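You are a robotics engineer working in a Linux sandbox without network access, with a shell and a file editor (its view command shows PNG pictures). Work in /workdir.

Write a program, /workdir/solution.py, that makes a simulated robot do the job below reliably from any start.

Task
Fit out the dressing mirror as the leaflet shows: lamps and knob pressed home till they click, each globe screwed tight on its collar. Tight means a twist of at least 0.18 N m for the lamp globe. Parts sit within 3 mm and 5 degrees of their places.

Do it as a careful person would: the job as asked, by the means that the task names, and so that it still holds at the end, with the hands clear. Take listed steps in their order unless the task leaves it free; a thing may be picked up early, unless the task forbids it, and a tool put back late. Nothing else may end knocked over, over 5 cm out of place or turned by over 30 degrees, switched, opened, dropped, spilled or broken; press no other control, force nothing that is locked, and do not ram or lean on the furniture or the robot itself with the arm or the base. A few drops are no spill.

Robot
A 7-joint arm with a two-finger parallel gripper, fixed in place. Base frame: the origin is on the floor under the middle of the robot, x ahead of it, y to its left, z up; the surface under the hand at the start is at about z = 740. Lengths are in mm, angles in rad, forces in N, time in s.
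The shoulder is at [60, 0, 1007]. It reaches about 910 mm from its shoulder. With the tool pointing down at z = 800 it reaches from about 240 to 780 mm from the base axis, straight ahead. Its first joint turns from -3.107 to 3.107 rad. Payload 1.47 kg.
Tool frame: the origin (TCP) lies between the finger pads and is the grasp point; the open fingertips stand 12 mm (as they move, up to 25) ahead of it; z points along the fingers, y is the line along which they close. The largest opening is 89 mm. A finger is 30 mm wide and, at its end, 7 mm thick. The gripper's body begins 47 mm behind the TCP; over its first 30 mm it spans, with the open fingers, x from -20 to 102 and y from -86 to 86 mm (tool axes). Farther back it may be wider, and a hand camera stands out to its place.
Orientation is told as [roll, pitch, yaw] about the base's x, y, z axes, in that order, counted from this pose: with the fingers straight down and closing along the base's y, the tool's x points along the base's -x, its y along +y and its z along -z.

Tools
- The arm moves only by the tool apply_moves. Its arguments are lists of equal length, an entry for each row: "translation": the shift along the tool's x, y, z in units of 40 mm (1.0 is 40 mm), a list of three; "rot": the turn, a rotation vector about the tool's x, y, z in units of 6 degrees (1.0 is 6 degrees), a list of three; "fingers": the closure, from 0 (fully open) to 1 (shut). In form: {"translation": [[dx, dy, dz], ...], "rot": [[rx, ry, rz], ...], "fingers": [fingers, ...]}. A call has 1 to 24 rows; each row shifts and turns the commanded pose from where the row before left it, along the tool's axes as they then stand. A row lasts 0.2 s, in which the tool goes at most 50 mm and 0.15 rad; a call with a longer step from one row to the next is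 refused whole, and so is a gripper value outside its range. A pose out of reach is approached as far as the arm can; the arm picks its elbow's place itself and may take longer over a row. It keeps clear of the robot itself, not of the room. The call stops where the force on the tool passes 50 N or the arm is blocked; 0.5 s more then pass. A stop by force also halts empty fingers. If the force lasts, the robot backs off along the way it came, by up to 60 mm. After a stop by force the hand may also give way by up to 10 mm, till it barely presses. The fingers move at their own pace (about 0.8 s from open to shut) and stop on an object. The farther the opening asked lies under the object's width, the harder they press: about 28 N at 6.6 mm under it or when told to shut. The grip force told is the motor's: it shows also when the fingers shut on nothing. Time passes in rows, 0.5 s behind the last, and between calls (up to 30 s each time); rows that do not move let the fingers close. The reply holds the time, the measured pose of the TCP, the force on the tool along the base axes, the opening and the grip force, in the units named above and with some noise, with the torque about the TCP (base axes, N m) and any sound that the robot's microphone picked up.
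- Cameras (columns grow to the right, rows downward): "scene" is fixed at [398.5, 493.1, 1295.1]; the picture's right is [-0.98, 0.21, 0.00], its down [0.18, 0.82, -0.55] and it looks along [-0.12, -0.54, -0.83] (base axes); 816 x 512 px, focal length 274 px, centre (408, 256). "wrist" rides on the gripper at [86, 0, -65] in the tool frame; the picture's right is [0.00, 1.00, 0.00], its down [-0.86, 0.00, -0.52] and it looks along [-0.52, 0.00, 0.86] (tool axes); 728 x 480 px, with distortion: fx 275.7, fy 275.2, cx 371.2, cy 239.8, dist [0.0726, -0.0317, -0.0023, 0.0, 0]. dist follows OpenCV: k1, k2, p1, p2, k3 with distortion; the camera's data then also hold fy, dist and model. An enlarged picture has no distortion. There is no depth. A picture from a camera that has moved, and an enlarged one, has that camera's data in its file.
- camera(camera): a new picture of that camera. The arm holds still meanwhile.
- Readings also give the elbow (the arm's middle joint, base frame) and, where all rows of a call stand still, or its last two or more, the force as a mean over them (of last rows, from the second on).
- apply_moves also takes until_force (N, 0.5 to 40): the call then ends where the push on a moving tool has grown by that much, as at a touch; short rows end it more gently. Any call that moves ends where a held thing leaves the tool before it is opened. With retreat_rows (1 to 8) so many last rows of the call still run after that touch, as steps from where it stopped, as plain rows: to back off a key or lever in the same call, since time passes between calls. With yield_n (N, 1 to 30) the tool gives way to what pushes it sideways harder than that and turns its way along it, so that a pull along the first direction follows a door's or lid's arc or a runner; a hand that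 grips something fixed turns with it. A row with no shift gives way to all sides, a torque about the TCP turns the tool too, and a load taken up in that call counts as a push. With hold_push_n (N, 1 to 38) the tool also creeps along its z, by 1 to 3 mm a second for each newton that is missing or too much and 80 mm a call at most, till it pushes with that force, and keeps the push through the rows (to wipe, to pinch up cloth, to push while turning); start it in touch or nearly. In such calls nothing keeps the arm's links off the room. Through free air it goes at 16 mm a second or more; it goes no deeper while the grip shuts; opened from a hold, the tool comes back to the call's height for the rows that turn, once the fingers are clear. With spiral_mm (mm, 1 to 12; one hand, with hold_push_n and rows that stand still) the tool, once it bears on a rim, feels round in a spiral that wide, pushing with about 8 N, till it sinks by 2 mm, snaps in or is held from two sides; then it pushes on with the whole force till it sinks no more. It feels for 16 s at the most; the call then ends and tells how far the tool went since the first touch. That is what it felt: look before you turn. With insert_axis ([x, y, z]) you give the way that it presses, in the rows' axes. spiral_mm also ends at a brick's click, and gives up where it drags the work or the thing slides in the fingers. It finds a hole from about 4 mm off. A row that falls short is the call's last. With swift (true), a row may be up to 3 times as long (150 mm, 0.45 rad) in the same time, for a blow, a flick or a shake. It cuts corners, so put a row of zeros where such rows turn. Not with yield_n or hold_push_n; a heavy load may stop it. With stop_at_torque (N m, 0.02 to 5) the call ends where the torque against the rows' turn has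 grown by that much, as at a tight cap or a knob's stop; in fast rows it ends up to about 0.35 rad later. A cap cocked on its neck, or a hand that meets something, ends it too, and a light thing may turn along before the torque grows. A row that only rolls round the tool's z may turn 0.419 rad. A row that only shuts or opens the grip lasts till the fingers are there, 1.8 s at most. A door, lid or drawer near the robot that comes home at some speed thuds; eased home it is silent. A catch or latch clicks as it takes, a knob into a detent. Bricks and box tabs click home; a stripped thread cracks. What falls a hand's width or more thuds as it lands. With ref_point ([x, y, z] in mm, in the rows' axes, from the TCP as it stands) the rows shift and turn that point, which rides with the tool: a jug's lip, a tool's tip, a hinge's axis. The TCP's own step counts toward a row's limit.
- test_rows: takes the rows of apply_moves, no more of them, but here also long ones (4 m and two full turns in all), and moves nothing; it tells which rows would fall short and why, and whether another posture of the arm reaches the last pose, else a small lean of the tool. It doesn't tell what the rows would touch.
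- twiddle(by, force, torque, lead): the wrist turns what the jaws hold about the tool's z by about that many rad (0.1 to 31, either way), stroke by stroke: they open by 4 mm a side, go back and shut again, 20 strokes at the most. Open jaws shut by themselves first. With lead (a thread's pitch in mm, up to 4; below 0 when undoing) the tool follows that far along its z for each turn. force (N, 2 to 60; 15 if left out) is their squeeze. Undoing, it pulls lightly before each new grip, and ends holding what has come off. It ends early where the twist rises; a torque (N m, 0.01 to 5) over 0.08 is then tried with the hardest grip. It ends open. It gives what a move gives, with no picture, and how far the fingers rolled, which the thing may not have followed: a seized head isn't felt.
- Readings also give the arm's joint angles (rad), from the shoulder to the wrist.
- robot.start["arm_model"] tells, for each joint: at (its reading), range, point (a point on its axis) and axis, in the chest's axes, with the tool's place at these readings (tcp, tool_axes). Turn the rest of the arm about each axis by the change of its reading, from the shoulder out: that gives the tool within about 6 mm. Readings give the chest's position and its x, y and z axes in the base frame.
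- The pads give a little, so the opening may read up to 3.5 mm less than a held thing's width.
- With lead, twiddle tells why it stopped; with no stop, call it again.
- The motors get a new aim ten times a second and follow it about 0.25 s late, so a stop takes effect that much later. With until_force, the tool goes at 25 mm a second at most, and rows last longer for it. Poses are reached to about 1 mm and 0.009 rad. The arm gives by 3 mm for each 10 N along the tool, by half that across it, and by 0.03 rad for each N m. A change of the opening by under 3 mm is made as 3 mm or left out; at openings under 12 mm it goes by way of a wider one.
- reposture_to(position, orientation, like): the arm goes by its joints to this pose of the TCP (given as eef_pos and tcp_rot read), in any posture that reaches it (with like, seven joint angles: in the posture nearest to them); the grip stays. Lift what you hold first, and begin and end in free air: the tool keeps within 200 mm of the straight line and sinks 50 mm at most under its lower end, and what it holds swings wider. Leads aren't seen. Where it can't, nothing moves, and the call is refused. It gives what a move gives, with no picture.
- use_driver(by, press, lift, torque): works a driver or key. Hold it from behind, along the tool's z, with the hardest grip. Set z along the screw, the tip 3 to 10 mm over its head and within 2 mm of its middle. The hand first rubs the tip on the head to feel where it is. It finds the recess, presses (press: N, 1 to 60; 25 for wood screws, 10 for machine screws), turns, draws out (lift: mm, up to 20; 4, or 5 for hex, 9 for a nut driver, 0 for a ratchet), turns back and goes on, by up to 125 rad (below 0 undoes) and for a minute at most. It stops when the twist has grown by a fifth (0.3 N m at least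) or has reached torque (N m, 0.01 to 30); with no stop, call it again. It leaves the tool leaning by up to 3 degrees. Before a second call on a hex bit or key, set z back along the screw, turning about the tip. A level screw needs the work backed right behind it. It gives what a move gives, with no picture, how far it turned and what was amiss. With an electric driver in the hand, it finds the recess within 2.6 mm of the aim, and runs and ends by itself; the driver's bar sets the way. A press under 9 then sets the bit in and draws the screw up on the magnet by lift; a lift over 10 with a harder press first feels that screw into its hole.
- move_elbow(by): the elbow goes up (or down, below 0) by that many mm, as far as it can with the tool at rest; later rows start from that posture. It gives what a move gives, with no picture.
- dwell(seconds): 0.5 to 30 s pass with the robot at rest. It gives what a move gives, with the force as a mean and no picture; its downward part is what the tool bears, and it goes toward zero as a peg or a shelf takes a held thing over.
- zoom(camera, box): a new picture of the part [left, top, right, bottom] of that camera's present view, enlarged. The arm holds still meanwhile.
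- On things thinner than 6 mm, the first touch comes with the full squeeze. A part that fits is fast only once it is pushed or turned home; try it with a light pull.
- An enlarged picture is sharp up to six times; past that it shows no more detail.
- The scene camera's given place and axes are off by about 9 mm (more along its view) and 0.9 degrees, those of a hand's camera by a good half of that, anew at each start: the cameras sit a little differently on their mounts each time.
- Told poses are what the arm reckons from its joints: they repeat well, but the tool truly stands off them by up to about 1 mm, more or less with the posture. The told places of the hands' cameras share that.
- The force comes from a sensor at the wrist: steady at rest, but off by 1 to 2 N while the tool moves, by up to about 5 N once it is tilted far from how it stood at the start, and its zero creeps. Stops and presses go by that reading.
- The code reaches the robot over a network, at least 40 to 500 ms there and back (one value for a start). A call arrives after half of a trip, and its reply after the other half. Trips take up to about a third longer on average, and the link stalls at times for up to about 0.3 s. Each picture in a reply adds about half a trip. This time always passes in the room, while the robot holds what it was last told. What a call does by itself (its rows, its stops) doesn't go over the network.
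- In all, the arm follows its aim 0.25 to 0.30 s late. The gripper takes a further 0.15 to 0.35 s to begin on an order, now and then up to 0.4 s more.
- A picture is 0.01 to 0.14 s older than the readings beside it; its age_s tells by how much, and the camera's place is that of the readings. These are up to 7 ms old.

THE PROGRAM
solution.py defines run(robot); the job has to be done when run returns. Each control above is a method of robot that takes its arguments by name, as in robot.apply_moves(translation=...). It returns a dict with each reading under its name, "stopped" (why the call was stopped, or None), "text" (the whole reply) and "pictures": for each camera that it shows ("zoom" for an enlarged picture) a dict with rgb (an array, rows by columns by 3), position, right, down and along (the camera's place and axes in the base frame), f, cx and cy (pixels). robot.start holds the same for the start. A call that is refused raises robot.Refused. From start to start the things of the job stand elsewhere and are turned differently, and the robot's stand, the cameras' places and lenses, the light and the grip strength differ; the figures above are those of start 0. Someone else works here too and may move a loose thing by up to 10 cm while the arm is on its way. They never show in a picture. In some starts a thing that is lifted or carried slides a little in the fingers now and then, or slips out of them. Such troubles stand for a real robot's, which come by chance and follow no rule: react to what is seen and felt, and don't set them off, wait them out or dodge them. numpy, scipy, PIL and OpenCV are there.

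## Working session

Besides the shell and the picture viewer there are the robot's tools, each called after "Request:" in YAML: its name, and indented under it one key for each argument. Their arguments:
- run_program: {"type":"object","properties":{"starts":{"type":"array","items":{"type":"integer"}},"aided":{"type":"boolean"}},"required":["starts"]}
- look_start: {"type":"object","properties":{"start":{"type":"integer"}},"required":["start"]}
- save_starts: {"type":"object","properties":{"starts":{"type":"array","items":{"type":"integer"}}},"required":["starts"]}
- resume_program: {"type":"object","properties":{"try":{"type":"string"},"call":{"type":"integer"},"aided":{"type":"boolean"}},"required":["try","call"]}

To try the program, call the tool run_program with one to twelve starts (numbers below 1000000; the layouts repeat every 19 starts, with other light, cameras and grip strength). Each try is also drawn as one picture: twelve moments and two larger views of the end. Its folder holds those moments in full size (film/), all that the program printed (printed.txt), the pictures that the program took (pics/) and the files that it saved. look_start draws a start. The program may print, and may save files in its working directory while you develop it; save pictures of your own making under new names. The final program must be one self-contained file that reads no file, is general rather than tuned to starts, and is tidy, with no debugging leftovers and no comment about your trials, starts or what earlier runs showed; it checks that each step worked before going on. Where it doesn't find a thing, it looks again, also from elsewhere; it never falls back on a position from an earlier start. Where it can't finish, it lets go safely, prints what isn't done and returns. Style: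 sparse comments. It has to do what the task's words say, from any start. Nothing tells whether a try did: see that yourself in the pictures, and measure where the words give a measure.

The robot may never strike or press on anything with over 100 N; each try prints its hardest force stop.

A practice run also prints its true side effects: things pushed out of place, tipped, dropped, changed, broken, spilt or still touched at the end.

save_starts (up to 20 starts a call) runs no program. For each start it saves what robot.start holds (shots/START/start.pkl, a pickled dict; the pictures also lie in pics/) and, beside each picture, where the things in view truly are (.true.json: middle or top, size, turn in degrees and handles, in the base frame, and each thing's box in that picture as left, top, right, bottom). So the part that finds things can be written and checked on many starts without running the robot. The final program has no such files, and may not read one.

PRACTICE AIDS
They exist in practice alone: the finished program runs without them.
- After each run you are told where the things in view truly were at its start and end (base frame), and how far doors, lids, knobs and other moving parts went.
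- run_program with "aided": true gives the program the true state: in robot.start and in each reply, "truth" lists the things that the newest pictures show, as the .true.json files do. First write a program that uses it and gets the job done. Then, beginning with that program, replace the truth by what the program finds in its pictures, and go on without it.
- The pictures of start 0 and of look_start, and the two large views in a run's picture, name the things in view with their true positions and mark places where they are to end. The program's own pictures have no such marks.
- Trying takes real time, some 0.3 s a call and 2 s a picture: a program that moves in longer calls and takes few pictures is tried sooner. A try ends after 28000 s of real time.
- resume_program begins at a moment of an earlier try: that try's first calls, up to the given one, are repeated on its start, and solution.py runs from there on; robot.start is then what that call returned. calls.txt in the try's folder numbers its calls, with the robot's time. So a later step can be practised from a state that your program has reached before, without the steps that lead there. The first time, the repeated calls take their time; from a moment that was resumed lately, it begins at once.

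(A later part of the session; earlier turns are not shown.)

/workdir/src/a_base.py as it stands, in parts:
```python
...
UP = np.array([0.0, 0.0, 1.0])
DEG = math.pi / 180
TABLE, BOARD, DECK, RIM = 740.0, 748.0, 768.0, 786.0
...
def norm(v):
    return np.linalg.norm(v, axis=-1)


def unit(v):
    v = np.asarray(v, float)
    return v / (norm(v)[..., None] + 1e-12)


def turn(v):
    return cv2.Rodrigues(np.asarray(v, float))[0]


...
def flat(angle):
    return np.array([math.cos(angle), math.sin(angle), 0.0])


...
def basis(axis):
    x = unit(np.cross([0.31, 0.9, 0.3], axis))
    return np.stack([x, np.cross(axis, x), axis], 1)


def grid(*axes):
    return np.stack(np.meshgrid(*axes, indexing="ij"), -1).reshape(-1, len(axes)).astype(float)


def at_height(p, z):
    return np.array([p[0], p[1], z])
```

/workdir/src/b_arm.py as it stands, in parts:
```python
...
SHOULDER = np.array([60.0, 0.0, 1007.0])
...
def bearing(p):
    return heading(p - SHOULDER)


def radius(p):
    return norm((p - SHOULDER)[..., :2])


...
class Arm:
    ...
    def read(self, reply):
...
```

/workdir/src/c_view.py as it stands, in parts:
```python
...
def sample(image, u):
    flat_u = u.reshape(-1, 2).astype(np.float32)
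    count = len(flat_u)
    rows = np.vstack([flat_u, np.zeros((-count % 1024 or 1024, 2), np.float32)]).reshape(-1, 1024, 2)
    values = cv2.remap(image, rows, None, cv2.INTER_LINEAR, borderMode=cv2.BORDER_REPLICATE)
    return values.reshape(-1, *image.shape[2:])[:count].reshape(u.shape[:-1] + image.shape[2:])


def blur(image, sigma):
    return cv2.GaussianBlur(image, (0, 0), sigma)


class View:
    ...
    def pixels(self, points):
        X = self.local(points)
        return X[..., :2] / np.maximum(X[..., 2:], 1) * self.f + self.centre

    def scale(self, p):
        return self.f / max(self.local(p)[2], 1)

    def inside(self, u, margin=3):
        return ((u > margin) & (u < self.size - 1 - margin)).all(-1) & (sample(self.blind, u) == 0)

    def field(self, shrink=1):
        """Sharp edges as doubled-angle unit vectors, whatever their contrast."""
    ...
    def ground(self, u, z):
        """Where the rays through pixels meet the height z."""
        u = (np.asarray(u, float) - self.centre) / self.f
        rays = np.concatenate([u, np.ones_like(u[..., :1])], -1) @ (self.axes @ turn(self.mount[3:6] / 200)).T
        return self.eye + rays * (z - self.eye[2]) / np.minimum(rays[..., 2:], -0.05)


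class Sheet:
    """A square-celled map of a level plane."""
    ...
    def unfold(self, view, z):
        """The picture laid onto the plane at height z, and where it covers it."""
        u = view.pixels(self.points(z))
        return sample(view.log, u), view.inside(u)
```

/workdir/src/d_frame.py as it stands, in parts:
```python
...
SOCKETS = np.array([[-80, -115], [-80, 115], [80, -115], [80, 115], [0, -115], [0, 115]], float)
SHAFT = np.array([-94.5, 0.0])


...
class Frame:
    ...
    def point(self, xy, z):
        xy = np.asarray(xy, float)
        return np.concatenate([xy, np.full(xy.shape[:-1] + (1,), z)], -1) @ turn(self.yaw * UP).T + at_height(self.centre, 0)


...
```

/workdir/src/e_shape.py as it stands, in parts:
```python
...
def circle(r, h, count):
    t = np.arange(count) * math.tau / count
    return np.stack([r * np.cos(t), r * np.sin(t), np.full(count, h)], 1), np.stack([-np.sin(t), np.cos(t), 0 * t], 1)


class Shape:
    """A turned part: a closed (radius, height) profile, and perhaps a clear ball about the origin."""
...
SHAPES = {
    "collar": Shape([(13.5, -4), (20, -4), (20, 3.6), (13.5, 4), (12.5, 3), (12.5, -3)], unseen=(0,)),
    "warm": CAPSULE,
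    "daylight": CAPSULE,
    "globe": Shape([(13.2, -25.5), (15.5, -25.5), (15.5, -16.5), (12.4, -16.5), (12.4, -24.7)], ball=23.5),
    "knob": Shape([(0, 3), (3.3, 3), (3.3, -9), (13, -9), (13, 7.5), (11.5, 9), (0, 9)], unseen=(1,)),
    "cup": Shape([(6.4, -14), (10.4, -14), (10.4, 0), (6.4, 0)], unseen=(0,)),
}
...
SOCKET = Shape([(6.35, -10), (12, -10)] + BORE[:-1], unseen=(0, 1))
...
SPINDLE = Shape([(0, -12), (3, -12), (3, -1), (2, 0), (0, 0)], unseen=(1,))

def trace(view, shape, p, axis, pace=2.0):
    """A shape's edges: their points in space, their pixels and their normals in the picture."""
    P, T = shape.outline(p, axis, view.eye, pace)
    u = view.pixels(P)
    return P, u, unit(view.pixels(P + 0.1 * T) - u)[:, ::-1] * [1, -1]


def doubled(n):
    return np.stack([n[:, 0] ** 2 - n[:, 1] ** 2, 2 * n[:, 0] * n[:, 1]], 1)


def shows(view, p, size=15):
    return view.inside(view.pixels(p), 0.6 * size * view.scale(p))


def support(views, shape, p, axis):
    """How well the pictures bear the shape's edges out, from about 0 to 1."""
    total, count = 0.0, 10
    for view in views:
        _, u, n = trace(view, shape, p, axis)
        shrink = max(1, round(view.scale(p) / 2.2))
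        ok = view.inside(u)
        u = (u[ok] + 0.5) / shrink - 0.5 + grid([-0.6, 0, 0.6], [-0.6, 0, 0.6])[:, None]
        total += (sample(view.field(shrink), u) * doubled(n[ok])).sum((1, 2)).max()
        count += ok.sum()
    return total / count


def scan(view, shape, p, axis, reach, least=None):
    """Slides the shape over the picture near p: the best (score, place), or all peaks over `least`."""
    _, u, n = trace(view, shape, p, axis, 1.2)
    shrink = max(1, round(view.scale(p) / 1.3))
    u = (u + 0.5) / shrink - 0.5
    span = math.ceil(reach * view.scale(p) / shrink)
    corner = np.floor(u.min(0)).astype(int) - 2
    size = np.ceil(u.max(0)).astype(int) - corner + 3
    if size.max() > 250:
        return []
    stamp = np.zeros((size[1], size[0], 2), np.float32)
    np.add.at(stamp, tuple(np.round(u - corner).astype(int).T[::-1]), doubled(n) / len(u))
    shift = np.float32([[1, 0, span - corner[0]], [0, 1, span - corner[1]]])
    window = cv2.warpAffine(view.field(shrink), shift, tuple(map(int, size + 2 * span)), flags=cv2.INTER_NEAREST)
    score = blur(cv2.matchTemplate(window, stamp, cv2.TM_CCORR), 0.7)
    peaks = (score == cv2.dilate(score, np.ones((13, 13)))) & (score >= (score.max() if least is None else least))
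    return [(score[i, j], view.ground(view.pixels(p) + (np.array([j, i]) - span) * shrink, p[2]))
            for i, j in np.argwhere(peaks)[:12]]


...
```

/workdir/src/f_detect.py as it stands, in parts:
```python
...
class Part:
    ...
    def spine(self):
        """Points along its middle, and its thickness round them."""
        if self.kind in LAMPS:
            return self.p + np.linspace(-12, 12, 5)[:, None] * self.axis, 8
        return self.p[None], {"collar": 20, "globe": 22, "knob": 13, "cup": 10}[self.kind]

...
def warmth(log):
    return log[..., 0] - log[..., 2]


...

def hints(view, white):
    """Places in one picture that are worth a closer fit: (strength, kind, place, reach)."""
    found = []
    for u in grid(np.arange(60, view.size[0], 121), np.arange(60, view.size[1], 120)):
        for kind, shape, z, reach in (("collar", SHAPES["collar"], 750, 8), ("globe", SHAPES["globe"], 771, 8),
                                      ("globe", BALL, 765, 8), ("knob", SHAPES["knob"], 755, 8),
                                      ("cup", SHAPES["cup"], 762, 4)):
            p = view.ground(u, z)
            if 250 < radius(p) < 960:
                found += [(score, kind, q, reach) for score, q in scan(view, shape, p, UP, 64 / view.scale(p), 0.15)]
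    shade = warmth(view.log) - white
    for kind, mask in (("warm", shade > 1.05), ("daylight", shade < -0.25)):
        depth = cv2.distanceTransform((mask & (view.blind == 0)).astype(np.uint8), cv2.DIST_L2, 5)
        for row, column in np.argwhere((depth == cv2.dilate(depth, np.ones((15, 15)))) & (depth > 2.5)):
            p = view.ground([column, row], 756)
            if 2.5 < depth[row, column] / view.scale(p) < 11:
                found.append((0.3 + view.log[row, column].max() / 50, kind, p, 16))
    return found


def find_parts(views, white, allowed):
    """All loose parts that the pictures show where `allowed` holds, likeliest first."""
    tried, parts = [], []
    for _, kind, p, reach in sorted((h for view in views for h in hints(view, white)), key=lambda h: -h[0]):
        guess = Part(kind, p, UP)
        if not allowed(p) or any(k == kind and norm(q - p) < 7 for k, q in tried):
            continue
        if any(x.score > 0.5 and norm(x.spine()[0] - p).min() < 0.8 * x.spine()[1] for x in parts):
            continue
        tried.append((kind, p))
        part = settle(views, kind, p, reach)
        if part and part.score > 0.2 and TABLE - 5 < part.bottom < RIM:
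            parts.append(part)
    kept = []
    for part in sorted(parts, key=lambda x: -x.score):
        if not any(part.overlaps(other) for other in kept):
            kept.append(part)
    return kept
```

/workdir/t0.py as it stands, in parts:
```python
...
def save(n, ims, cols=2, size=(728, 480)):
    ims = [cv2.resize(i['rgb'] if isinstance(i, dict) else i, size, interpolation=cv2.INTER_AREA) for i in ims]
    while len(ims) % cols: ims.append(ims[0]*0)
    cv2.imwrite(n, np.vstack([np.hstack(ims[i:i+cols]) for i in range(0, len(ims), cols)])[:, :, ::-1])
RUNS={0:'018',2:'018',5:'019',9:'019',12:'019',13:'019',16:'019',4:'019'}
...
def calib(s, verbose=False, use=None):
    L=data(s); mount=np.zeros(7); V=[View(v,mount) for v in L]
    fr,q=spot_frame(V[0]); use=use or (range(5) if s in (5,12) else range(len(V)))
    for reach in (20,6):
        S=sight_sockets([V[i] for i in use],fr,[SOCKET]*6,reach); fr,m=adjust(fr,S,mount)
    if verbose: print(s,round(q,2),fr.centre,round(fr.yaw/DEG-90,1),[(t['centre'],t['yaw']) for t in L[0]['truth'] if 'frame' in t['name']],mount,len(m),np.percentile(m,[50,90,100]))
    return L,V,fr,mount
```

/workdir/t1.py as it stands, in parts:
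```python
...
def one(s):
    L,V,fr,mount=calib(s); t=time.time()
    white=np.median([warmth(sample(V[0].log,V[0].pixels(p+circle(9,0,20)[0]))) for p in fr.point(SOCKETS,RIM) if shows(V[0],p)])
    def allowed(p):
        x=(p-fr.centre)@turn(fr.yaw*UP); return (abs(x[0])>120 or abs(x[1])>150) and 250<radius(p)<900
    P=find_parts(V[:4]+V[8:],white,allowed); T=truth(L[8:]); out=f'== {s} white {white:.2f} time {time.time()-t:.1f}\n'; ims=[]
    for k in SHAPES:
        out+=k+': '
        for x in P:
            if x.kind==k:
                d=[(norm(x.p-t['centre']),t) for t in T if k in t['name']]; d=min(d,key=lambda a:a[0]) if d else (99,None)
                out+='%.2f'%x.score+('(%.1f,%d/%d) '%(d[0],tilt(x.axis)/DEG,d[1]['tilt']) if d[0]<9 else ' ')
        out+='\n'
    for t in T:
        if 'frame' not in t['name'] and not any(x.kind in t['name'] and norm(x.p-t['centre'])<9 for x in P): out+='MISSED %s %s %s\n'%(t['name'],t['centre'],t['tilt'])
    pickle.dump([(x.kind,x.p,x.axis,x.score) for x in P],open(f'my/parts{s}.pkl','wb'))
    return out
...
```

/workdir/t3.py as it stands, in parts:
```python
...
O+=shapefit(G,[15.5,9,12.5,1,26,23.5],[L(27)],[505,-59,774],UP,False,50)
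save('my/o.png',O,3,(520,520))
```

```bash
cd /workdir; python3 - <<'E'
s=open('src/e_shape.py').read()
a=s.index("def trace("); b=s.index("def shows(")
s=s[:a]+'''def trace(view, shape, p, axis, pace=2.0):
    """A shape's edges: their points in space, their pixels and their normals in the picture."""
    P, T = shape.outline(p, axis, view.eye, pace)
    u = view.pixels(P)
    return P, u, unit(view.pixels(P + 0.1 * T) - u)[:, ::-1] * [1, -1]


def evenly(n):
    """Doubled-angle normals, weighted so that every edge direction counts alike."""
    doubled = np.stack([n[:, 0] ** 2 - n[:, 1] ** 2, 2 * n[:, 0] * n[:, 1]], 1)
    weight = 1 / (np.exp(3 * (doubled @ doubled.T - 1)).sum(1) + 1)
    return doubled * weight[:, None] / max(weight.sum(), 1e-9)


'''+s[b:]
a=s.index("def support("); b=s.index("def scan(")
s=s[:a]+'''def support(views, shape, p, axis):
    """How well the pictures bear the shape's edges out, from about 0 to 1."""
    total, count = 0.0, 5
    for view in views:
        _, u, n = trace(view, shape, p, axis)
        shrink = max(1, round(view.scale(p) / 2.2))
        ok = view.inside(u)
        u = (u[ok] + 0.5) / shrink - 0.5 + grid([-0.6, 0, 0.6], [-0.6, 0, 0.6])[:, None]
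        total += ok.sum() * (sample(view.field(shrink), u) * evenly(n[ok])).sum((1, 2)).max()
        count += 0.5 * (ok.sum() + len(ok))
    return total / count


'''+s[b:]
s=s.replace("doubled(n) / len(u))","evenly(n))").replace("_, u, n = trace(view, shape, p, axis, 1.2)\n    shrink","_, u, n = trace(view, shape, p, axis, 1.6)\n    shrink")
s=s.replace('''Shape([(6.4, -14), (10.4, -14), (10.4, 0), (6.4, 0)], unseen=(0,))''','''Shape([(6.5, -14), (12, -14), (12, 0), (6.5, 0)], unseen=(0,))''')
open('src/e_shape.py','w').write(s)
s=open('src/f_detect.py').read()
s=s.replace('"cup": 10}','"cup": 12}').replace("        guess = Part(kind, p, UP)\n","")
open('src/f_detect.py','w').write(s)
E
cat > src/g_world.py <<'E'
# ---------------------------------------------------------------- the table


def disc(r):
    return cv2.getStructuringElement(cv2.MORPH_ELLIPSE, (2 * round(r) + 1,) * 2)


def patches(mask, least):
    """Outer contours of at least so many cells, largest first."""
    contours = cv2.findContours(mask.astype(np.uint8), cv2.RETR_EXTERNAL, cv2.CHAIN_APPROX_NONE)[0]
    return sorted((c for c in contours if cv2.contourArea(c) > least), key=cv2.contourArea, reverse=True)


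def filled(shape, corners):
    return cv2.fillPoly(np.zeros(shape, np.uint8), [np.round(corners * 8).astype(np.int32)], 1, shift=3) > 0


def rectangle(points):
    """Corners of the rectangle that most of a contour follows."""
    def gaps(x):
        return (np.abs((points - x[:2]) @ turn(x[4] * UP)[:2, :2]) - x[2:4]).max(1)

    fits = []
    for angle in np.arange(0, 90, 15) * DEG:
        low, high = np.percentile(points @ turn(angle * UP)[:2, :2], [8, 92], axis=0)
        guess = np.r_[turn(angle * UP)[:2, :2] @ (low + high) / 2, (high - low) / 2, angle]
        fits.append(least_squares(gaps, guess, loss="cauchy", x_scale=[1, 1, 1, 1, 0.01]))
    x = min(fits, key=lambda result: result.cost).x
    return x[:2] + (CORNERS * x[2:4]) @ turn(x[4] * UP)[:2, :2].T


CORNERS = np.array([[-1, -1], [1, -1], [1, 1], [-1, 1]])
MAP = Sheet((-400, -900), (1000, 900), 2)


def skin(shape, p, axis):
    """Points all over a shape's surface."""
    corners = list(shape.profile) + [shape.ball * flat(a)[:2] for a in np.linspace(-1.57, 1.57, 12) if shape.ball]
    rings = [circle(r, h, 1 + round(8 * r))[0] for a, b in zip(corners, corners[1:])
             for r, h in np.linspace(a, b, 2 + int(1.3 * norm(b - a)))]
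    return p + np.vstack(rings) @ basis(axis).T


class World:
    def __init__(self, frame):
        self.frame = frame
        self.white = 0.05
        self.parts = []
        self.fitted = [[] for _ in SOCKETS]
        self.boards = []
        self.top = np.zeros(MAP.shape, bool)
        self.tall = np.zeros(MAP.shape, np.float32)

    def outline(self, margin=0):
        return self.frame.point(CORNERS * [120 + margin, 150 + margin], DECK)

    def chart(self, views):
        """Maps the bare table, the boards on it and whatever else stands there."""
        rims = [sample(view.log, view.pixels(p + circle(9, 0, 20)[0]))
                for view in views for p in self.frame.point(SOCKETS, RIM) if shows(view, p)]
        if rims and not any(self.fitted):
            self.white = np.median(warmth(np.vstack(rims)))
        bare, wood, seen = (np.zeros(MAP.shape, np.float32) for _ in range(3))
        for view in views:
            image, covered = MAP.unfold(view, TABLE)
            image = blur(image, 1)
            shade = warmth(image) - self.white
            bare += covered & (shade > -0.22) & (shade < 0.02) & (2 * image[..., 1] - image[..., 0] - image[..., 2] > 0.02)
            image, covered = MAP.unfold(view, BOARD)
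            wood += covered & (warmth(image) - self.white > 0.3)
            seen += covered
        frame = filled(MAP.shape, MAP.cells(self.outline(6)))
        bare = cv2.morphologyEx(((bare > 0) & ~frame).astype(np.uint8), cv2.MORPH_OPEN, disc(3)) > 0
        whole = patches(cv2.dilate((bare | frame).astype(np.uint8), disc(4)), 0)[0]
        self.top = filled(MAP.shape, cv2.convexHull(whole)[:, 0])
        self.top = cv2.erode(self.top.astype(np.uint8), disc(4)) > 0
        wood = cv2.morphologyEx(((wood > 0.4 * seen) & self.top & ~frame).astype(np.uint8), cv2.MORPH_OPEN, disc(2))
        self.boards, known = [], bare | frame
        for contour in patches(wood, 3000):
            if wood[filled(MAP.shape, contour[:, 0])].mean() > 0.6 and radius(MAP.point(contour[:, 0].mean(0), 0)) < 800:
                corners = rectangle(contour[:, 0].astype(float))
                self.boards.append(MAP.low + corners * MAP.cell)
                known |= filled(MAP.shape, corners)
        other = cv2.morphologyEx((self.top & (seen > 0) & ~known).astype(np.uint8), cv2.MORPH_OPEN, disc(8))
        distance = radius(MAP.points(0))
        self.tall[:] = 0
        for contour in patches(other, 2000):
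            patch = filled(MAP.shape, contour[:, 0])
            self.tall[patch] = TABLE + np.minimum(25 + 2.2 * (distance[patch] - distance[patch].min()), 260)
        self.top &= seen > 0

    def may_hold(self, p):
        cell = MAP.cells(p + circle(22, 0, 8)[0])
        return sample(self.top.view(np.uint8), cell).any() and not (sample(self.tall, cell) > 0).all()

    def on_frame(self, p):
        return (np.abs((p - self.frame.centre) @ turn(self.frame.yaw * UP))[:2] < [120, 150]).all()

    def relief(self, sheet, skip=None):
        """The height of everything known, cell by cell."""
        heights = np.maximum(sample(self.tall, MAP.cells(sheet.points(0))), TABLE)
        for corners, z in [(board, BOARD) for board in self.boards] + [(self.outline(), DECK + 1)]:
            heights = np.maximum(heights, np.float32(z) * filled(sheet.shape, sheet.cells(corners)))
        things = [(part.shape, part.p, part.axis) for part in self.parts if part is not skip]
        things.append((SPINDLE, self.frame.point(SHAFT, SHAFT_TOP), UP))
        for xy, kinds in zip(SOCKETS, self.fitted):
            things.append((SOCKET, self.frame.point(xy, RIM), UP))
            things += [(SHAPES[kind], self.frame.point(xy, SEATED[kind]), UP) for kind in kinds]
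        for shape, p, axis in things:
            if (sheet.cells(p) > -30).all() and (sheet.cells(p) < np.array(sheet.shape[::-1]) + 30).all():
                points = skin(shape, p, axis)
                cells = np.clip(np.round(sheet.cells(points)).astype(int), 0, np.array(sheet.shape[::-1]) - 1)
                np.maximum.at(heights, (cells[:, 1], cells[:, 0]), points[:, 2])
        return heights


E
python3 - <<'E'
s=open('/workdir/src/d_frame.py').read()
s=s.replace("SHAFT = np.array([-94.5, 0.0])\n","SHAFT, SHAFT_TOP = np.array([-94.5, 0.0]), 780.0\nSEATED = {\"collar\": 772.0, \"warm\": 792.5, \"daylight\": 792.5, \"globe\": 801.5, \"knob\": 778.0}\n")
open('/workdir/src/d_frame.py','w').write(s)
E
cat > t2.py <<'E'
exec(open('t0.py').read())
ims=[]
for s in RUNS:
    L,V,fr,mount=calib(s); t=time.time(); W=World(fr); W.chart(V[:4]+V[8:]); print(s,time.time()-t,W.white,[norm(np.diff(b[:3],axis=0)) for b in W.boards])
    acc=np.zeros(MAP.shape+(3,),np.float32); n=np.zeros(MAP.shape)+1e-6
    for v in V[:4]+V[8:]:
        im,c=MAP.unfold(v,744); acc+=im*c[...,None]; n+=c
    im=np.clip(np.exp(acc/n[...,None])-25,0,255).astype(np.uint8)
    cv2.drawContours(im,patches(W.top,0),-1,(0,255,0),1); cv2.drawContours(im,patches(W.tall>0,0),-1,(255,0,0),2)
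    for b in W.boards+[W.outline()]: cv2.polylines(im,[np.round(MAP.cells(b)).astype(np.int32)],True,(0,0,255),1)
    ims.append(im[150:,100:][::-1])
save('my/o.png',ims,4,(400,500))
E
export OMP_NUM_THREADS=1 OPENBLAS_NUM_THREADS=1; python3 t2.py
```

```text
0 1.3968701362609863 0.078749895 [array([249.12, 198.43]), array([245.76, 198.66])]
2 1.3459887504577637 0.02695775 [array([248.62, 202.19]), array([247.7 , 198.21])]
5 1.2788984775543213 0.048472166 [array([247.7 , 202.14]), array([245.81, 198.32])]
9 1.2437105178833008 0.042453527 [array([248.99, 202.34]), array([246.25, 198.24])]
12 1.231459140777588 0.08200097 [array([248.09, 201.79]), array([245.75, 197.  ])]
13 1.2660822868347168 0.023930073 [array([249.1, 201.4]), array([248.21, 197.33])]
16 0.37595701217651367 0.075938225 [array([245.93,  58.68])]
4 1.3221855163574219 0.10063076 [array([252.17, 201.58]), array([248.2, 199.1])]
```

View /workdir/my/o.png

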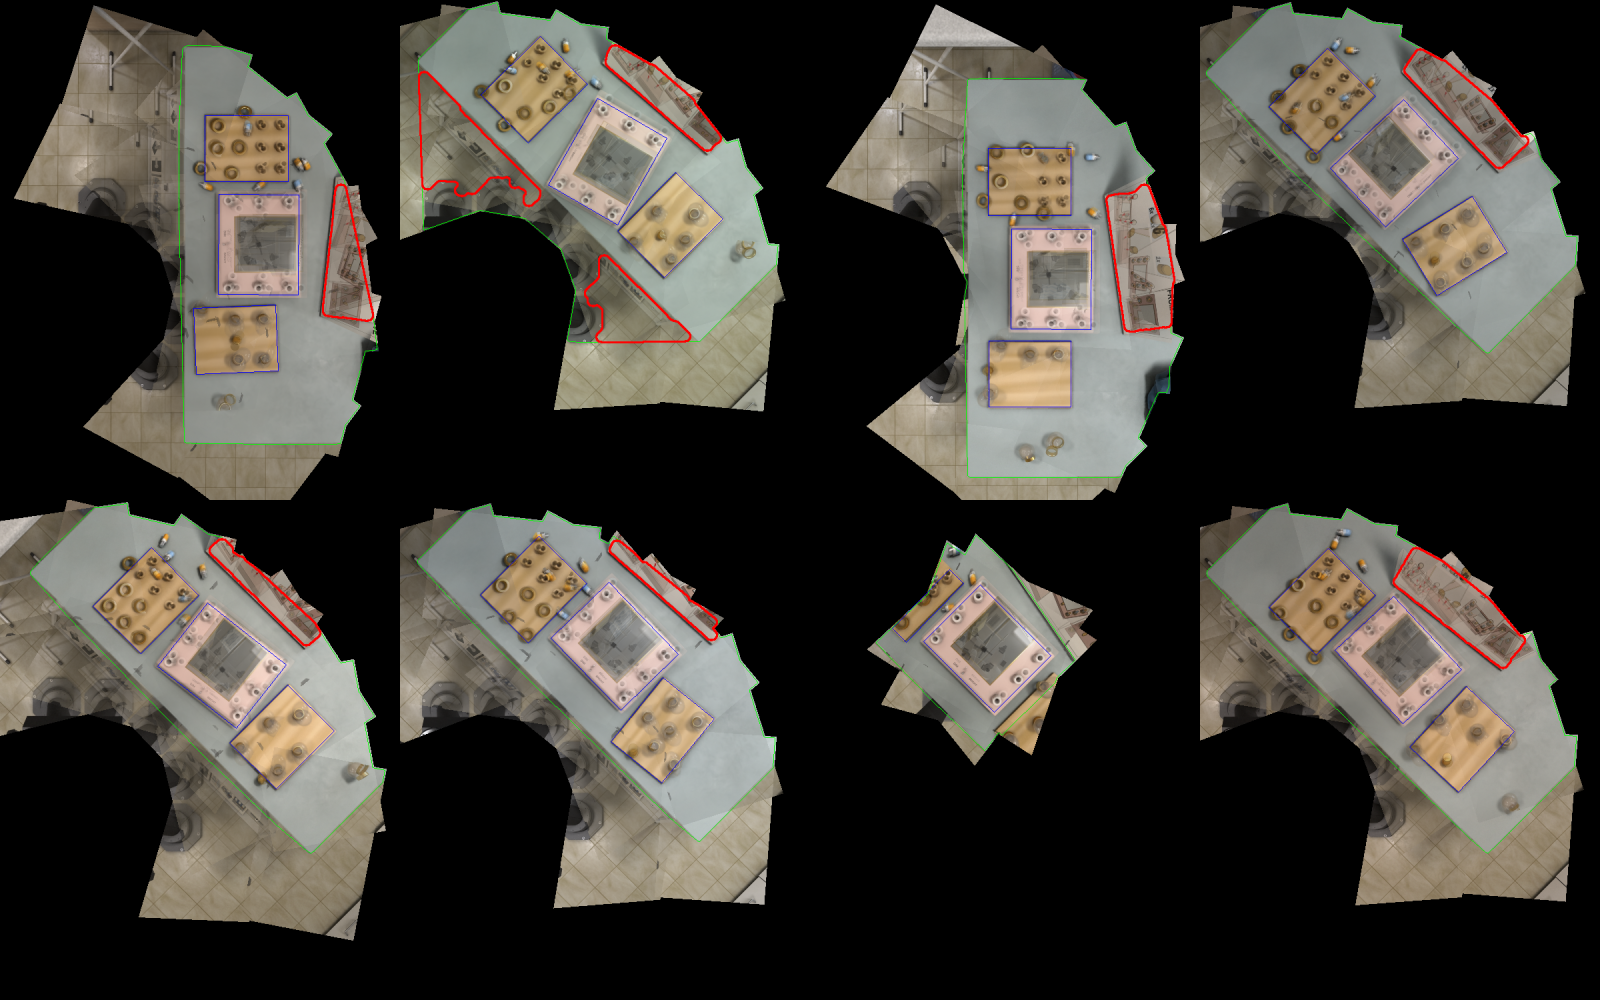

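```bash
cd /workdir; python3 - <<'E'
s=open('src/g_world.py').read()
a=s.index("        if rims and not any"); b=s.index("        wood = cv2.morphologyEx")
s=s[:a]+'''        if rims and not any(self.fitted):
            rims = np.vstack(rims)
            self.white = np.median(rims - rims[:, 1:2], axis=0)
        bare, lit, wood, seen = (np.zeros(MAP.shape, np.float32) for _ in range(4))
        for view in views:
            image, covered = MAP.unfold(view, TABLE)
            image = blur(image, 1) - self.white
            grey_green = covered & (np.abs(warmth(image) + 0.11) < 0.12) & (image @ [-1, 2, -1] > 0.025)
            bare += grey_green
            lit += grey_green & (image[..., 1] > np.percentile(view.log[..., 1], 85) - 0.45)
            image, covered = MAP.unfold(view, BOARD)
            wood += covered & (warmth(image - self.white) > 0.3)
            seen += covered
        frame = filled(MAP.shape, MAP.cells(self.outline(6)))
        bare, lit = (opened(x & ~frame, 3) for x in (bare > 0, lit > 0.3 * seen))
        whole = patches(cv2.dilate((lit | frame).astype(np.uint8), disc(6)), 0)[0]
        self.top = cv2.erode(filled(MAP.shape, cv2.convexHull(whole)[:, 0]).astype(np.uint8), disc(6)) > 0
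'''+s[b:]
a=s.index("        wood = cv2.morphologyEx"); b=s.index("        self.boards, known")
s=s[:a]+"        wood = opened((wood > 0.4 * seen) & self.top & ~frame, 2)\n"+s[b:]
a=s.index("        other = cv2.morph"); b=s.index("        self.top &= seen")
s=s[:a]+'''        outward = MAP.points(0) - at_height(SHOULDER, 0)
        distance = norm(outward)
        behind = (distance > 680) & (unit(outward) @ flat(bearing(self.frame.centre)) > 0.8)
        self.tall[:] = 0
        for contour in patches(opened((self.top | behind) & (seen > 0) & ~known, 8), 2200):
            rim = contour[:, 0]
            rim = np.vstack([rim, rim + 100 * unit(outward[rim[:, 1], rim[:, 0], :2])]).astype(np.int32)
            patch = filled(MAP.shape, cv2.convexHull(rim)[:, 0]) & ~known
            self.tall[patch] = TABLE + np.minimum(25 + 2.2 * (distance[patch] - distance[patch].min()), 260)
'''+s[b:]
s=s.replace("self.white = 0.05","self.white = np.zeros(3)")
s=s.replace('''def patches(''','''def opened(mask, r):
    return cv2.morphologyEx(mask.astype(np.uint8), cv2.MORPH_OPEN, disc(r)) > 0


def patches(''')
open('src/g_world.py','w').write(s)
s=open('src/f_detect.py').read()
s=s.replace("shade = warmth(view.log) - white","shade = warmth(view.log - white)").replace("64 / view.scale(p), 0.15)]","64 / view.scale(p), 0.2)]")
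s=s.replace("def hints(view, white):","def hints(view, white, allowed):").replace("hints(view, white))","hints(view, white, allowed))")
s=s.replace("            if 250 < radius(p) < 960:\n","            if any(allowed(view.ground(u + 50 * corner, z)) for corner in CORNERS):\n")
open('src/f_detect.py','w').write(s)
s=open('t1.py').read()
a=s.index("    white="); b=s.index("T=truth")
s=s[:a]+"    W=World(fr); W.chart(V[:4]+V[8:]); white=warmth(W.white)\n    P=find_parts(V[:4]+V[8:],W.white,lambda p:W.may_hold(p) and not W.on_frame(p)); "+s[b:]
s=s.replace("for x in P:\n            if x.kind==k:","for x in [x for x in P if x.kind==k][:10]:\n            if 1:")
open('t1.py','w').write(s)
E
export OMP_NUM_THREADS=1 OPENBLAS_NUM_THREADS=1; python3 t1.py 0 13 5 12 2 4
```

```text
== 0 white 0.08 time 41.3
collar: 0.67(1.2,0/0) 0.67(1.2,14/15) 0.65(1.5,0/0) 0.65(2.9,17/18) 0.63(0.9,3/0) 0.62(1.5,0/0) 
warm: 0.47(0.7,90/90) 0.44(1.9,90/90) 0.35 0.30(3.8,92/90) 
daylight: 0.50(1.3,90/90) 0.32(2.6,90/90) 
globe: 0.70(1.7,158/159) 0.54 0.53(1.4,0/0) 0.50(1.4,0/0) 0.48 0.39(0.4,1/0) 0.30 0.30 0.22 0.21 
knob: 0.66 0.37 0.28 0.22 0.20 
cup: 0.74 0.69 0.68 0.67 0.67 0.65 
== 13 white 0.02 time 35.9
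collar: 0.68(0.9,14/16) 0.65(1.7,9/0) 0.65(1.4,1/0) 0.64(1.2,0/0) 0.64(1.4,0/0) 0.55(0.8,5/0) 
warm: 0.52(1.5,90/90) 0.51(1.7,90/90) 0.46 
daylight: 0.41(1.0,89/90) 
globe: 0.67 0.61(1.9,1/0) 0.56(1.3,1/0) 0.56 0.54(0.8,0/0) 0.46(1.3,0/0) 0.23 
knob: 0.67 0.37 0.36 0.25 0.22 0.22 
cup: 0.72 0.70 0.67 0.66 0.66 0.64 0.23 
MISSED warm lamp capsule [247.0, 671.0, 756.0] 90
MISSED daylight lamp capsule [290.0, 555.0, 751.0] 101
== 5 white 0.05 time 36.9
collar: 0.66(0.9,1/0) 0.66(1.1,1/0) 0.63(1.1,1/0) 0.63(1.3,14/14) 0.61(0.8,0/0) 0.60(0.9,1/0) 
warm: 0.50(0.8,91/90) 0.47(0.6,101/102) 0.44(0.8,90/90) 0.42 
daylight: 0.52(1.5,1/0) 0.46(0.7,89/90) 
globe: 0.60 0.58 0.47(1.1,1/0) 0.46(1.2,77/77) 0.40(0.9,0/0) 0.39(1.0,1/0) 
knob: 0.63 0.37 0.36 0.32 0.31 0.31 0.30 0.30 0.29 0.25 
cup: 0.72 0.69 0.69 0.67 0.67 
== 12 white 0.08 time 36.9
collar: 0.68(0.7,0/0) 0.66(1.5,1/0) 0.66(0.9,13/14) 0.64(1.1,1/0) 0.64(1.1,0/0) 0.64(0.8,0/0) 
warm: 0.51(6.3,91/90) 0.45 0.45(0.6,90/90) 
daylight: 0.47(0.5,102/103) 0.46(0.7,89/90) 
globe: 0.57 0.50(0.3,0/0) 0.45(1.2,0/0) 0.44(1.3,1/0) 0.40(1.2,0/0) 0.31 0.23 
knob: 0.59 0.35 0.28 0.23 0.22 0.22 
cup: 0.72 0.71 0.68 0.67 0.66 0.64 
MISSED warm lamp capsule [350.0, 541.0, 748.0] 90
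== 2 white 0.03 time 43.0
collar: 0.69(0.4,13/14) 0.66(0.8,16/16) 0.66(1.1,2/0) 0.66(0.9,0/0) 0.59(0.8,6/0) 0.56(0.9,0/0) 0.47 
warm: 0.55(0.9,90/90) 0.42(0.7,90/90) 0.42(0.8,90/90) 0.41 
daylight: 0.43(0.2,90/90) 0.37(0.9,89/90) 
globe: 0.69 0.69(8.4,1/0) 0.60(0.6,0/0) 0.50(1.2,1/0) 0.29 0.24 
knob: 0.58 0.21 
cup: 0.74 0.73 0.72 0.68 0.68 0.65 0.37 0.25 
MISSED lamp globe [568.0, 267.0, 773.0] 0
== 4 white 0.10 time 37.8
collar: 0.66(0.3,13/14) 0.64(0.9,14/14) 0.62(1.5,0/0) 0.61(0.6,0/0) 0.61(0.8,1/0) 0.60(0.9,1/0) 
warm: 0.55(0.7,90/90) 0.49(0.8,90/90) 0.46 0.45(0.9,90/90) 
daylight: 0.45(0.4,89/90) 0.44(1.2,89/90) 
globe: 0.57 0.51(1.4,0/0) 0.48(0.7,0/0) 0.47 0.43(1.2,0/0) 0.39(0.6,76/78) 0.23 
knob: 0.70 0.48 0.46 
cup: 0.71 0.69 0.68 0.68 0.67 0.64 0.25 
```

```bash
cd /workdir; ls; ls src dev; wc -l src/*; cat src/a_base.py src/b_arm.py
```

```text
dev
my
pics
runs
sheet.py
shots
solution.py
src
start0
t0.py
t1.py
t2.py
t3.py
t4.py
dev:
arm0.py
base0.py
ik.py
kin.py
vis0.py
vis1.py
x.py

src:
a_base.py
b_arm.py
c_view.py
d_frame.py
e_shape.py
f_detect.py
g_world.py
   69 src/a_base.py
  160 src/b_arm.py
   97 src/c_view.py
   68 src/d_frame.py
  150 src/e_shape.py
  130 src/f_detect.py
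  124 src/g_world.py
  798 total
"""Fits out the dressing mirror: collars, warm lamps, daylight lamps, globes, knob."""
import math
from dataclasses import dataclass

import cv2
import numpy as np
from scipy.optimize import least_squares
from scipy.spatial.transform import Rotation

UP = np.array([0.0, 0.0, 1.0])
DEG = math.pi / 180
TABLE, BOARD, DECK, RIM = 740.0, 748.0, 768.0, 786.0
TRAVEL = 890.0


class Setback(Exception):
    """A step went wrong in a way that another attempt may mend."""


def norm(v):
    return np.linalg.norm(v, axis=-1)


def unit(v):
    v = np.asarray(v, float)
    return v / (norm(v)[..., None] + 1e-12)


def turn(v):
    return cv2.Rodrigues(np.asarray(v, float))[0]


def rotvec(R):
    return Rotation.from_matrix(R).as_rotvec()


def flat(angle):
    return np.array([math.cos(angle), math.sin(angle), 0.0])


def heading(v):
    return math.atan2(v[1], v[0])


def wrap(angle):
    return (angle + math.pi) % math.tau - math.pi


def tilt(axis):
    return math.acos(np.clip(axis[2], -1, 1))


def leaning(angle, toward):
    return math.cos(angle) * UP + math.sin(angle) * flat(toward)


def basis(axis):
    x = unit(np.cross([0.31, 0.9, 0.3], axis))
    return np.stack([x, np.cross(axis, x), axis], 1)


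def grid(*axes):
    return np.stack(np.meshgrid(*axes, indexing="ij"), -1).reshape(-1, len(axes)).astype(float)


def at_height(p, z):
    return np.array([p[0], p[1], z])


# ---------------------------------------------------------------- arm

DOWN = np.diag([-1.0, 1.0, -1.0])
SHOULDER = np.array([60.0, 0.0, 1007.0])
LIMITS = np.array([[-3.05, 3.05], [-2.02, 2.05], [-3.05, 3.05], [-0.05, 3.155],
                   [-3.05, 3.05], [-1.655, 3.1], [-3.05, 3.05]])
WIDEST = 88.9


def bearing(p):
    return heading(p - SHOULDER)


def radius(p):
    return norm((p - SHOULDER)[..., :2])


def hand(side, pitch=0.0):
    """Tool axes with the camera toward the heading `side`, raised by `pitch`."""
    return turn([0, 0, side + math.pi]) @ DOWN @ turn([0, pitch, 0])


def tip(opening):
    """How far the fingertips stand ahead of the TCP."""
    return math.sqrt(55 ** 2 - (opening / 2 - 9) ** 2) - 30.04


def postures(p, R):
    """Elbow-up joint solutions for a tool pose, sampled over the last joint, best first."""
    q7 = np.tile(np.arange(-2.9, 2.91, 0.04), 2)
    branch = np.repeat([1, -1], len(q7) // 2)
    c7, s7, z = np.cos(q7)[:, None], np.sin(q7)[:, None], R[:, 2]
    axis6 = -s7 * R[:, 0] - c7 * R[:, 1]
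    wrist = p + 76 * (s7 * R[:, 1] - c7 * R[:, 0]) - 247 * z - SHOULDER
    bend = (norm(wrist) ** 2 - 297.67 ** 2 - 351.16 ** 2) / (2 * 297.67 * 351.16)
    wrist = unit(wrist)
    q4 = 0.3998 + np.arccos(np.clip(bend, -1, 1))
    lift = np.arctan2(52.5 + 351.16 * np.sin(q4 - 0.2225), 293 + 351.16 * np.cos(q4 - 0.2225))
    along = (wrist * axis6).sum(1)
    across = axis6 - along[:, None] * wrist
    c = -along / np.tan(q4 - lift) / (norm(across) + 1e-9)
    s = branch * np.sqrt(np.maximum(1 - c * c, 0))
    sag = c[:, None] * unit(across) + s[:, None] * np.cross(wrist, unit(across))
    cl, sl, c4, s4 = (f(a)[:, None] for a in (lift, q4) for f in (np.cos, np.sin))
    x3, y3, z3 = sl * wrist + cl * sag, np.cross(wrist, sag), cl * wrist - sl * sag
    x4, forearm = c4 * x3 - s4 * z3, s4 * x3 + c4 * z3
    q5 = np.arctan2(-(axis6 * x4).sum(1), (axis6 * y3).sum(1))
    q6 = np.arctan2(np.cross(axis6, forearm) @ z, forearm @ z)
    Q = np.vstack([np.stack([np.arctan2(k * z3[:, 1], k * z3[:, 0]), k * np.arccos(np.clip(z3[:, 2], -1, 1)),
                             np.arctan2(k * y3[:, 2], -k * x3[:, 2]), q4, q5, q6, q7], 1) for k in (1, -1)])
    swivel = np.tile(np.arccos(np.clip(-sag[:, 2] / norm(wrist[:, :2]), -1, 1)), 2)
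    room = np.minimum(Q - LIMITS[:, 0], LIMITS[:, 1] - Q).min(1)
    cost = (2 * swivel ** 2 + 0.3 * Q[:, 2] ** 2 + 0.15 * Q[:, 4] ** 2 + 30 * np.maximum(0.5 - np.abs(Q[:, 5]), 0) ** 2
            + 20 * np.maximum(0.4 - room, 0) ** 2 + 10 * np.maximum(np.abs(Q[:, 3] - 1.75) - 0.75, 0) ** 2)
    ok = np.tile((np.abs(bend) < 1) & (np.abs(c) < 1), 2)
    ok &= (room > 0.12) & (swivel < 0.9) & (np.abs(Q[:, 2]) < 1.9) & (Q[:, 3] > 0.6) & (Q[:, 3] < 2.9)
    order = np.argsort(cost[ok])
    return Q[ok][order], cost[ok][order]


class Arm:
    def __init__(self, robot):
        self.robot = robot
        start, model = robot.start, robot.start["arm_model"]
        axes, origin = np.array(start["chest axes"]).T, np.array(start["chest position"])
        self.rest = np.array(model["at"])
        self.pivots = np.array(model["point"]) @ axes.T + origin
        self.hinges = unit(np.array(model["axis"]) @ axes.T)
        self.tool = axes @ model["tcp"] + origin, turn(rotvec(axes @ np.array(model["tool_axes"]).T))
        self.closure = 0.0
        self.sounds = ""
        self.read(start)
        self.aim = self.p, self.R

    def read(self, reply):
        self.p = np.array(reply["eef_pos"], float)
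        self.R = Rotation.from_euler("xyz", reply["tcp_rot"]).as_matrix() @ DOWN
        self.q = np.array(reply["joint angles"])
        self.width = reply["width"]
        self.force = np.array(reply.get("mean force", reply["wrist_force"]), float)
        self.sounds += str(reply.get("heard") or "")
        return reply

    def forward(self, q):
        """Tool place, tool axes and the Jacobian (turns weighted as 100 mm per rad)."""
        R, t, pivots, hinges = np.eye(3), np.zeros(3), np.empty((7, 3)), np.empty((7, 3))
        for i in range(7):
            pivots[i], hinges[i] = R @ self.pivots[i] + t, R @ self.hinges[i]
            R = R @ turn(self.hinges[i] * (q[i] - self.rest[i]))
            t = pivots[i] - R @ self.pivots[i]
        p = R @ self.tool[0] + t
        return p, R @ self.tool[1], np.vstack([np.cross(hinges, p - pivots).T, 100 * hinges.T])

    def move(self, p, R=None, opening=None, step=40.0, rest=0, **options):
        """Straight move of the commanded pose; tells whether it was stopped on the way."""
        p0, R0 = self.aim
        R = R0 if R is None else R
        if opening is not None:
            self.closure = float(np.clip(1 - opening / WIDEST, 0, 1))
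        spin = rotvec(R0.T @ R)
        n = max(1, math.ceil(norm(p - p0) / step), math.ceil(norm(spin) / 0.13))
        shifts = [((R0 @ turn(spin * i / n)).T @ (p - p0) / n / 40).tolist() for i in range(n)] + [[0, 0, 0]] * rest
        spins = [(spin / n / (6 * DEG)).tolist()] * n + [[0, 0, 0]] * rest
        for i in range(0, n + rest, 24):
            rows = shifts[i:i + 24]
            reply = self.read(self.robot.apply_moves(
                translation=rows, rot=spins[i:i + 24], fingers=[self.closure] * len(rows), **options))
            if reply["stopped"]:
                self.aim = self.p, self.R
                return True
        self.aim = p, R
        return False

    def grip(self, opening):
        self.move(self.aim[0], opening=opening)

    def route(self, start, end, clear, depth=0):
        """Postures to pass through so that the tool keeps near the straight line and `clear` holds."""
        shares = np.linspace(0, 1, 13)[:, None]
        poses = [self.forward(q)[:2] for q in start + shares * (end - start)]
        path = np.array([p for p, _ in poses])
        line = path[0] + shares * (path[-1] - path[0])
        free = all(clear(p, R) for p, R in poses[1:-1])
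        if depth > 2 or (free and path[:, 2].min() > line[:, 2].min() - 25 and norm(path - line).max() < 130):
            return [end]
        q, (_, R), p = (start + end) / 2, poses[6], line[6] + (20 if free else 60) * UP
        p += max(0, 330 - radius(p)) * flat(bearing(p))
        for _ in range(30):
            p1, R1, J = self.forward(q)
            q = q + J.T @ np.linalg.solve(J @ J.T + 900 * np.eye(6), np.r_[p - p1, 100 * rotvec(R @ R1.T)])
            q = np.clip(q, LIMITS[:, 0] + 0.1, LIMITS[:, 1] - 0.1)
        return self.route(start, q, clear, depth + 1) + self.route(q, end, clear, depth + 1)

    def jump(self, p, R, q):
        angles = Rotation.from_matrix(R @ DOWN).as_euler("xyz")
        reply = self.read(self.robot.reposture_to(position=p.tolist(), orientation=angles.tolist(), like=q.tolist()))
        if reply["stopped"]:
            self.aim = self.p, self.R
            raise Setback("the arm was stopped on its way")
        self.aim = p, R

    def fly(self, p, R, clear=lambda p, R: True):
        """Goes by the joints to a pose in free air."""
        Q, cost = postures(p, R)
        for _ in range(4):
            if not len(Q):
                break
            q = Q[np.argmin(cost + 0.03 * ((Q - self.q) ** 2).sum(1))]
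            try:
                for via in self.route(self.q, q, clear)[:-1]:
                    self.jump(*self.forward(via)[:2], via)
                return self.jump(p, R, q)
            except self.robot.Refused as refusal:
                print('REFUSED', refusal, self.q, q)  #DEBUG
                others = norm(Q - q) > 0.4
                Q, cost = (Q[others], cost[others]) if others.any() else (Q, cost)
                self.move(self.aim[0] + 40 * UP)
        raise Setback("the arm finds no way there")
```

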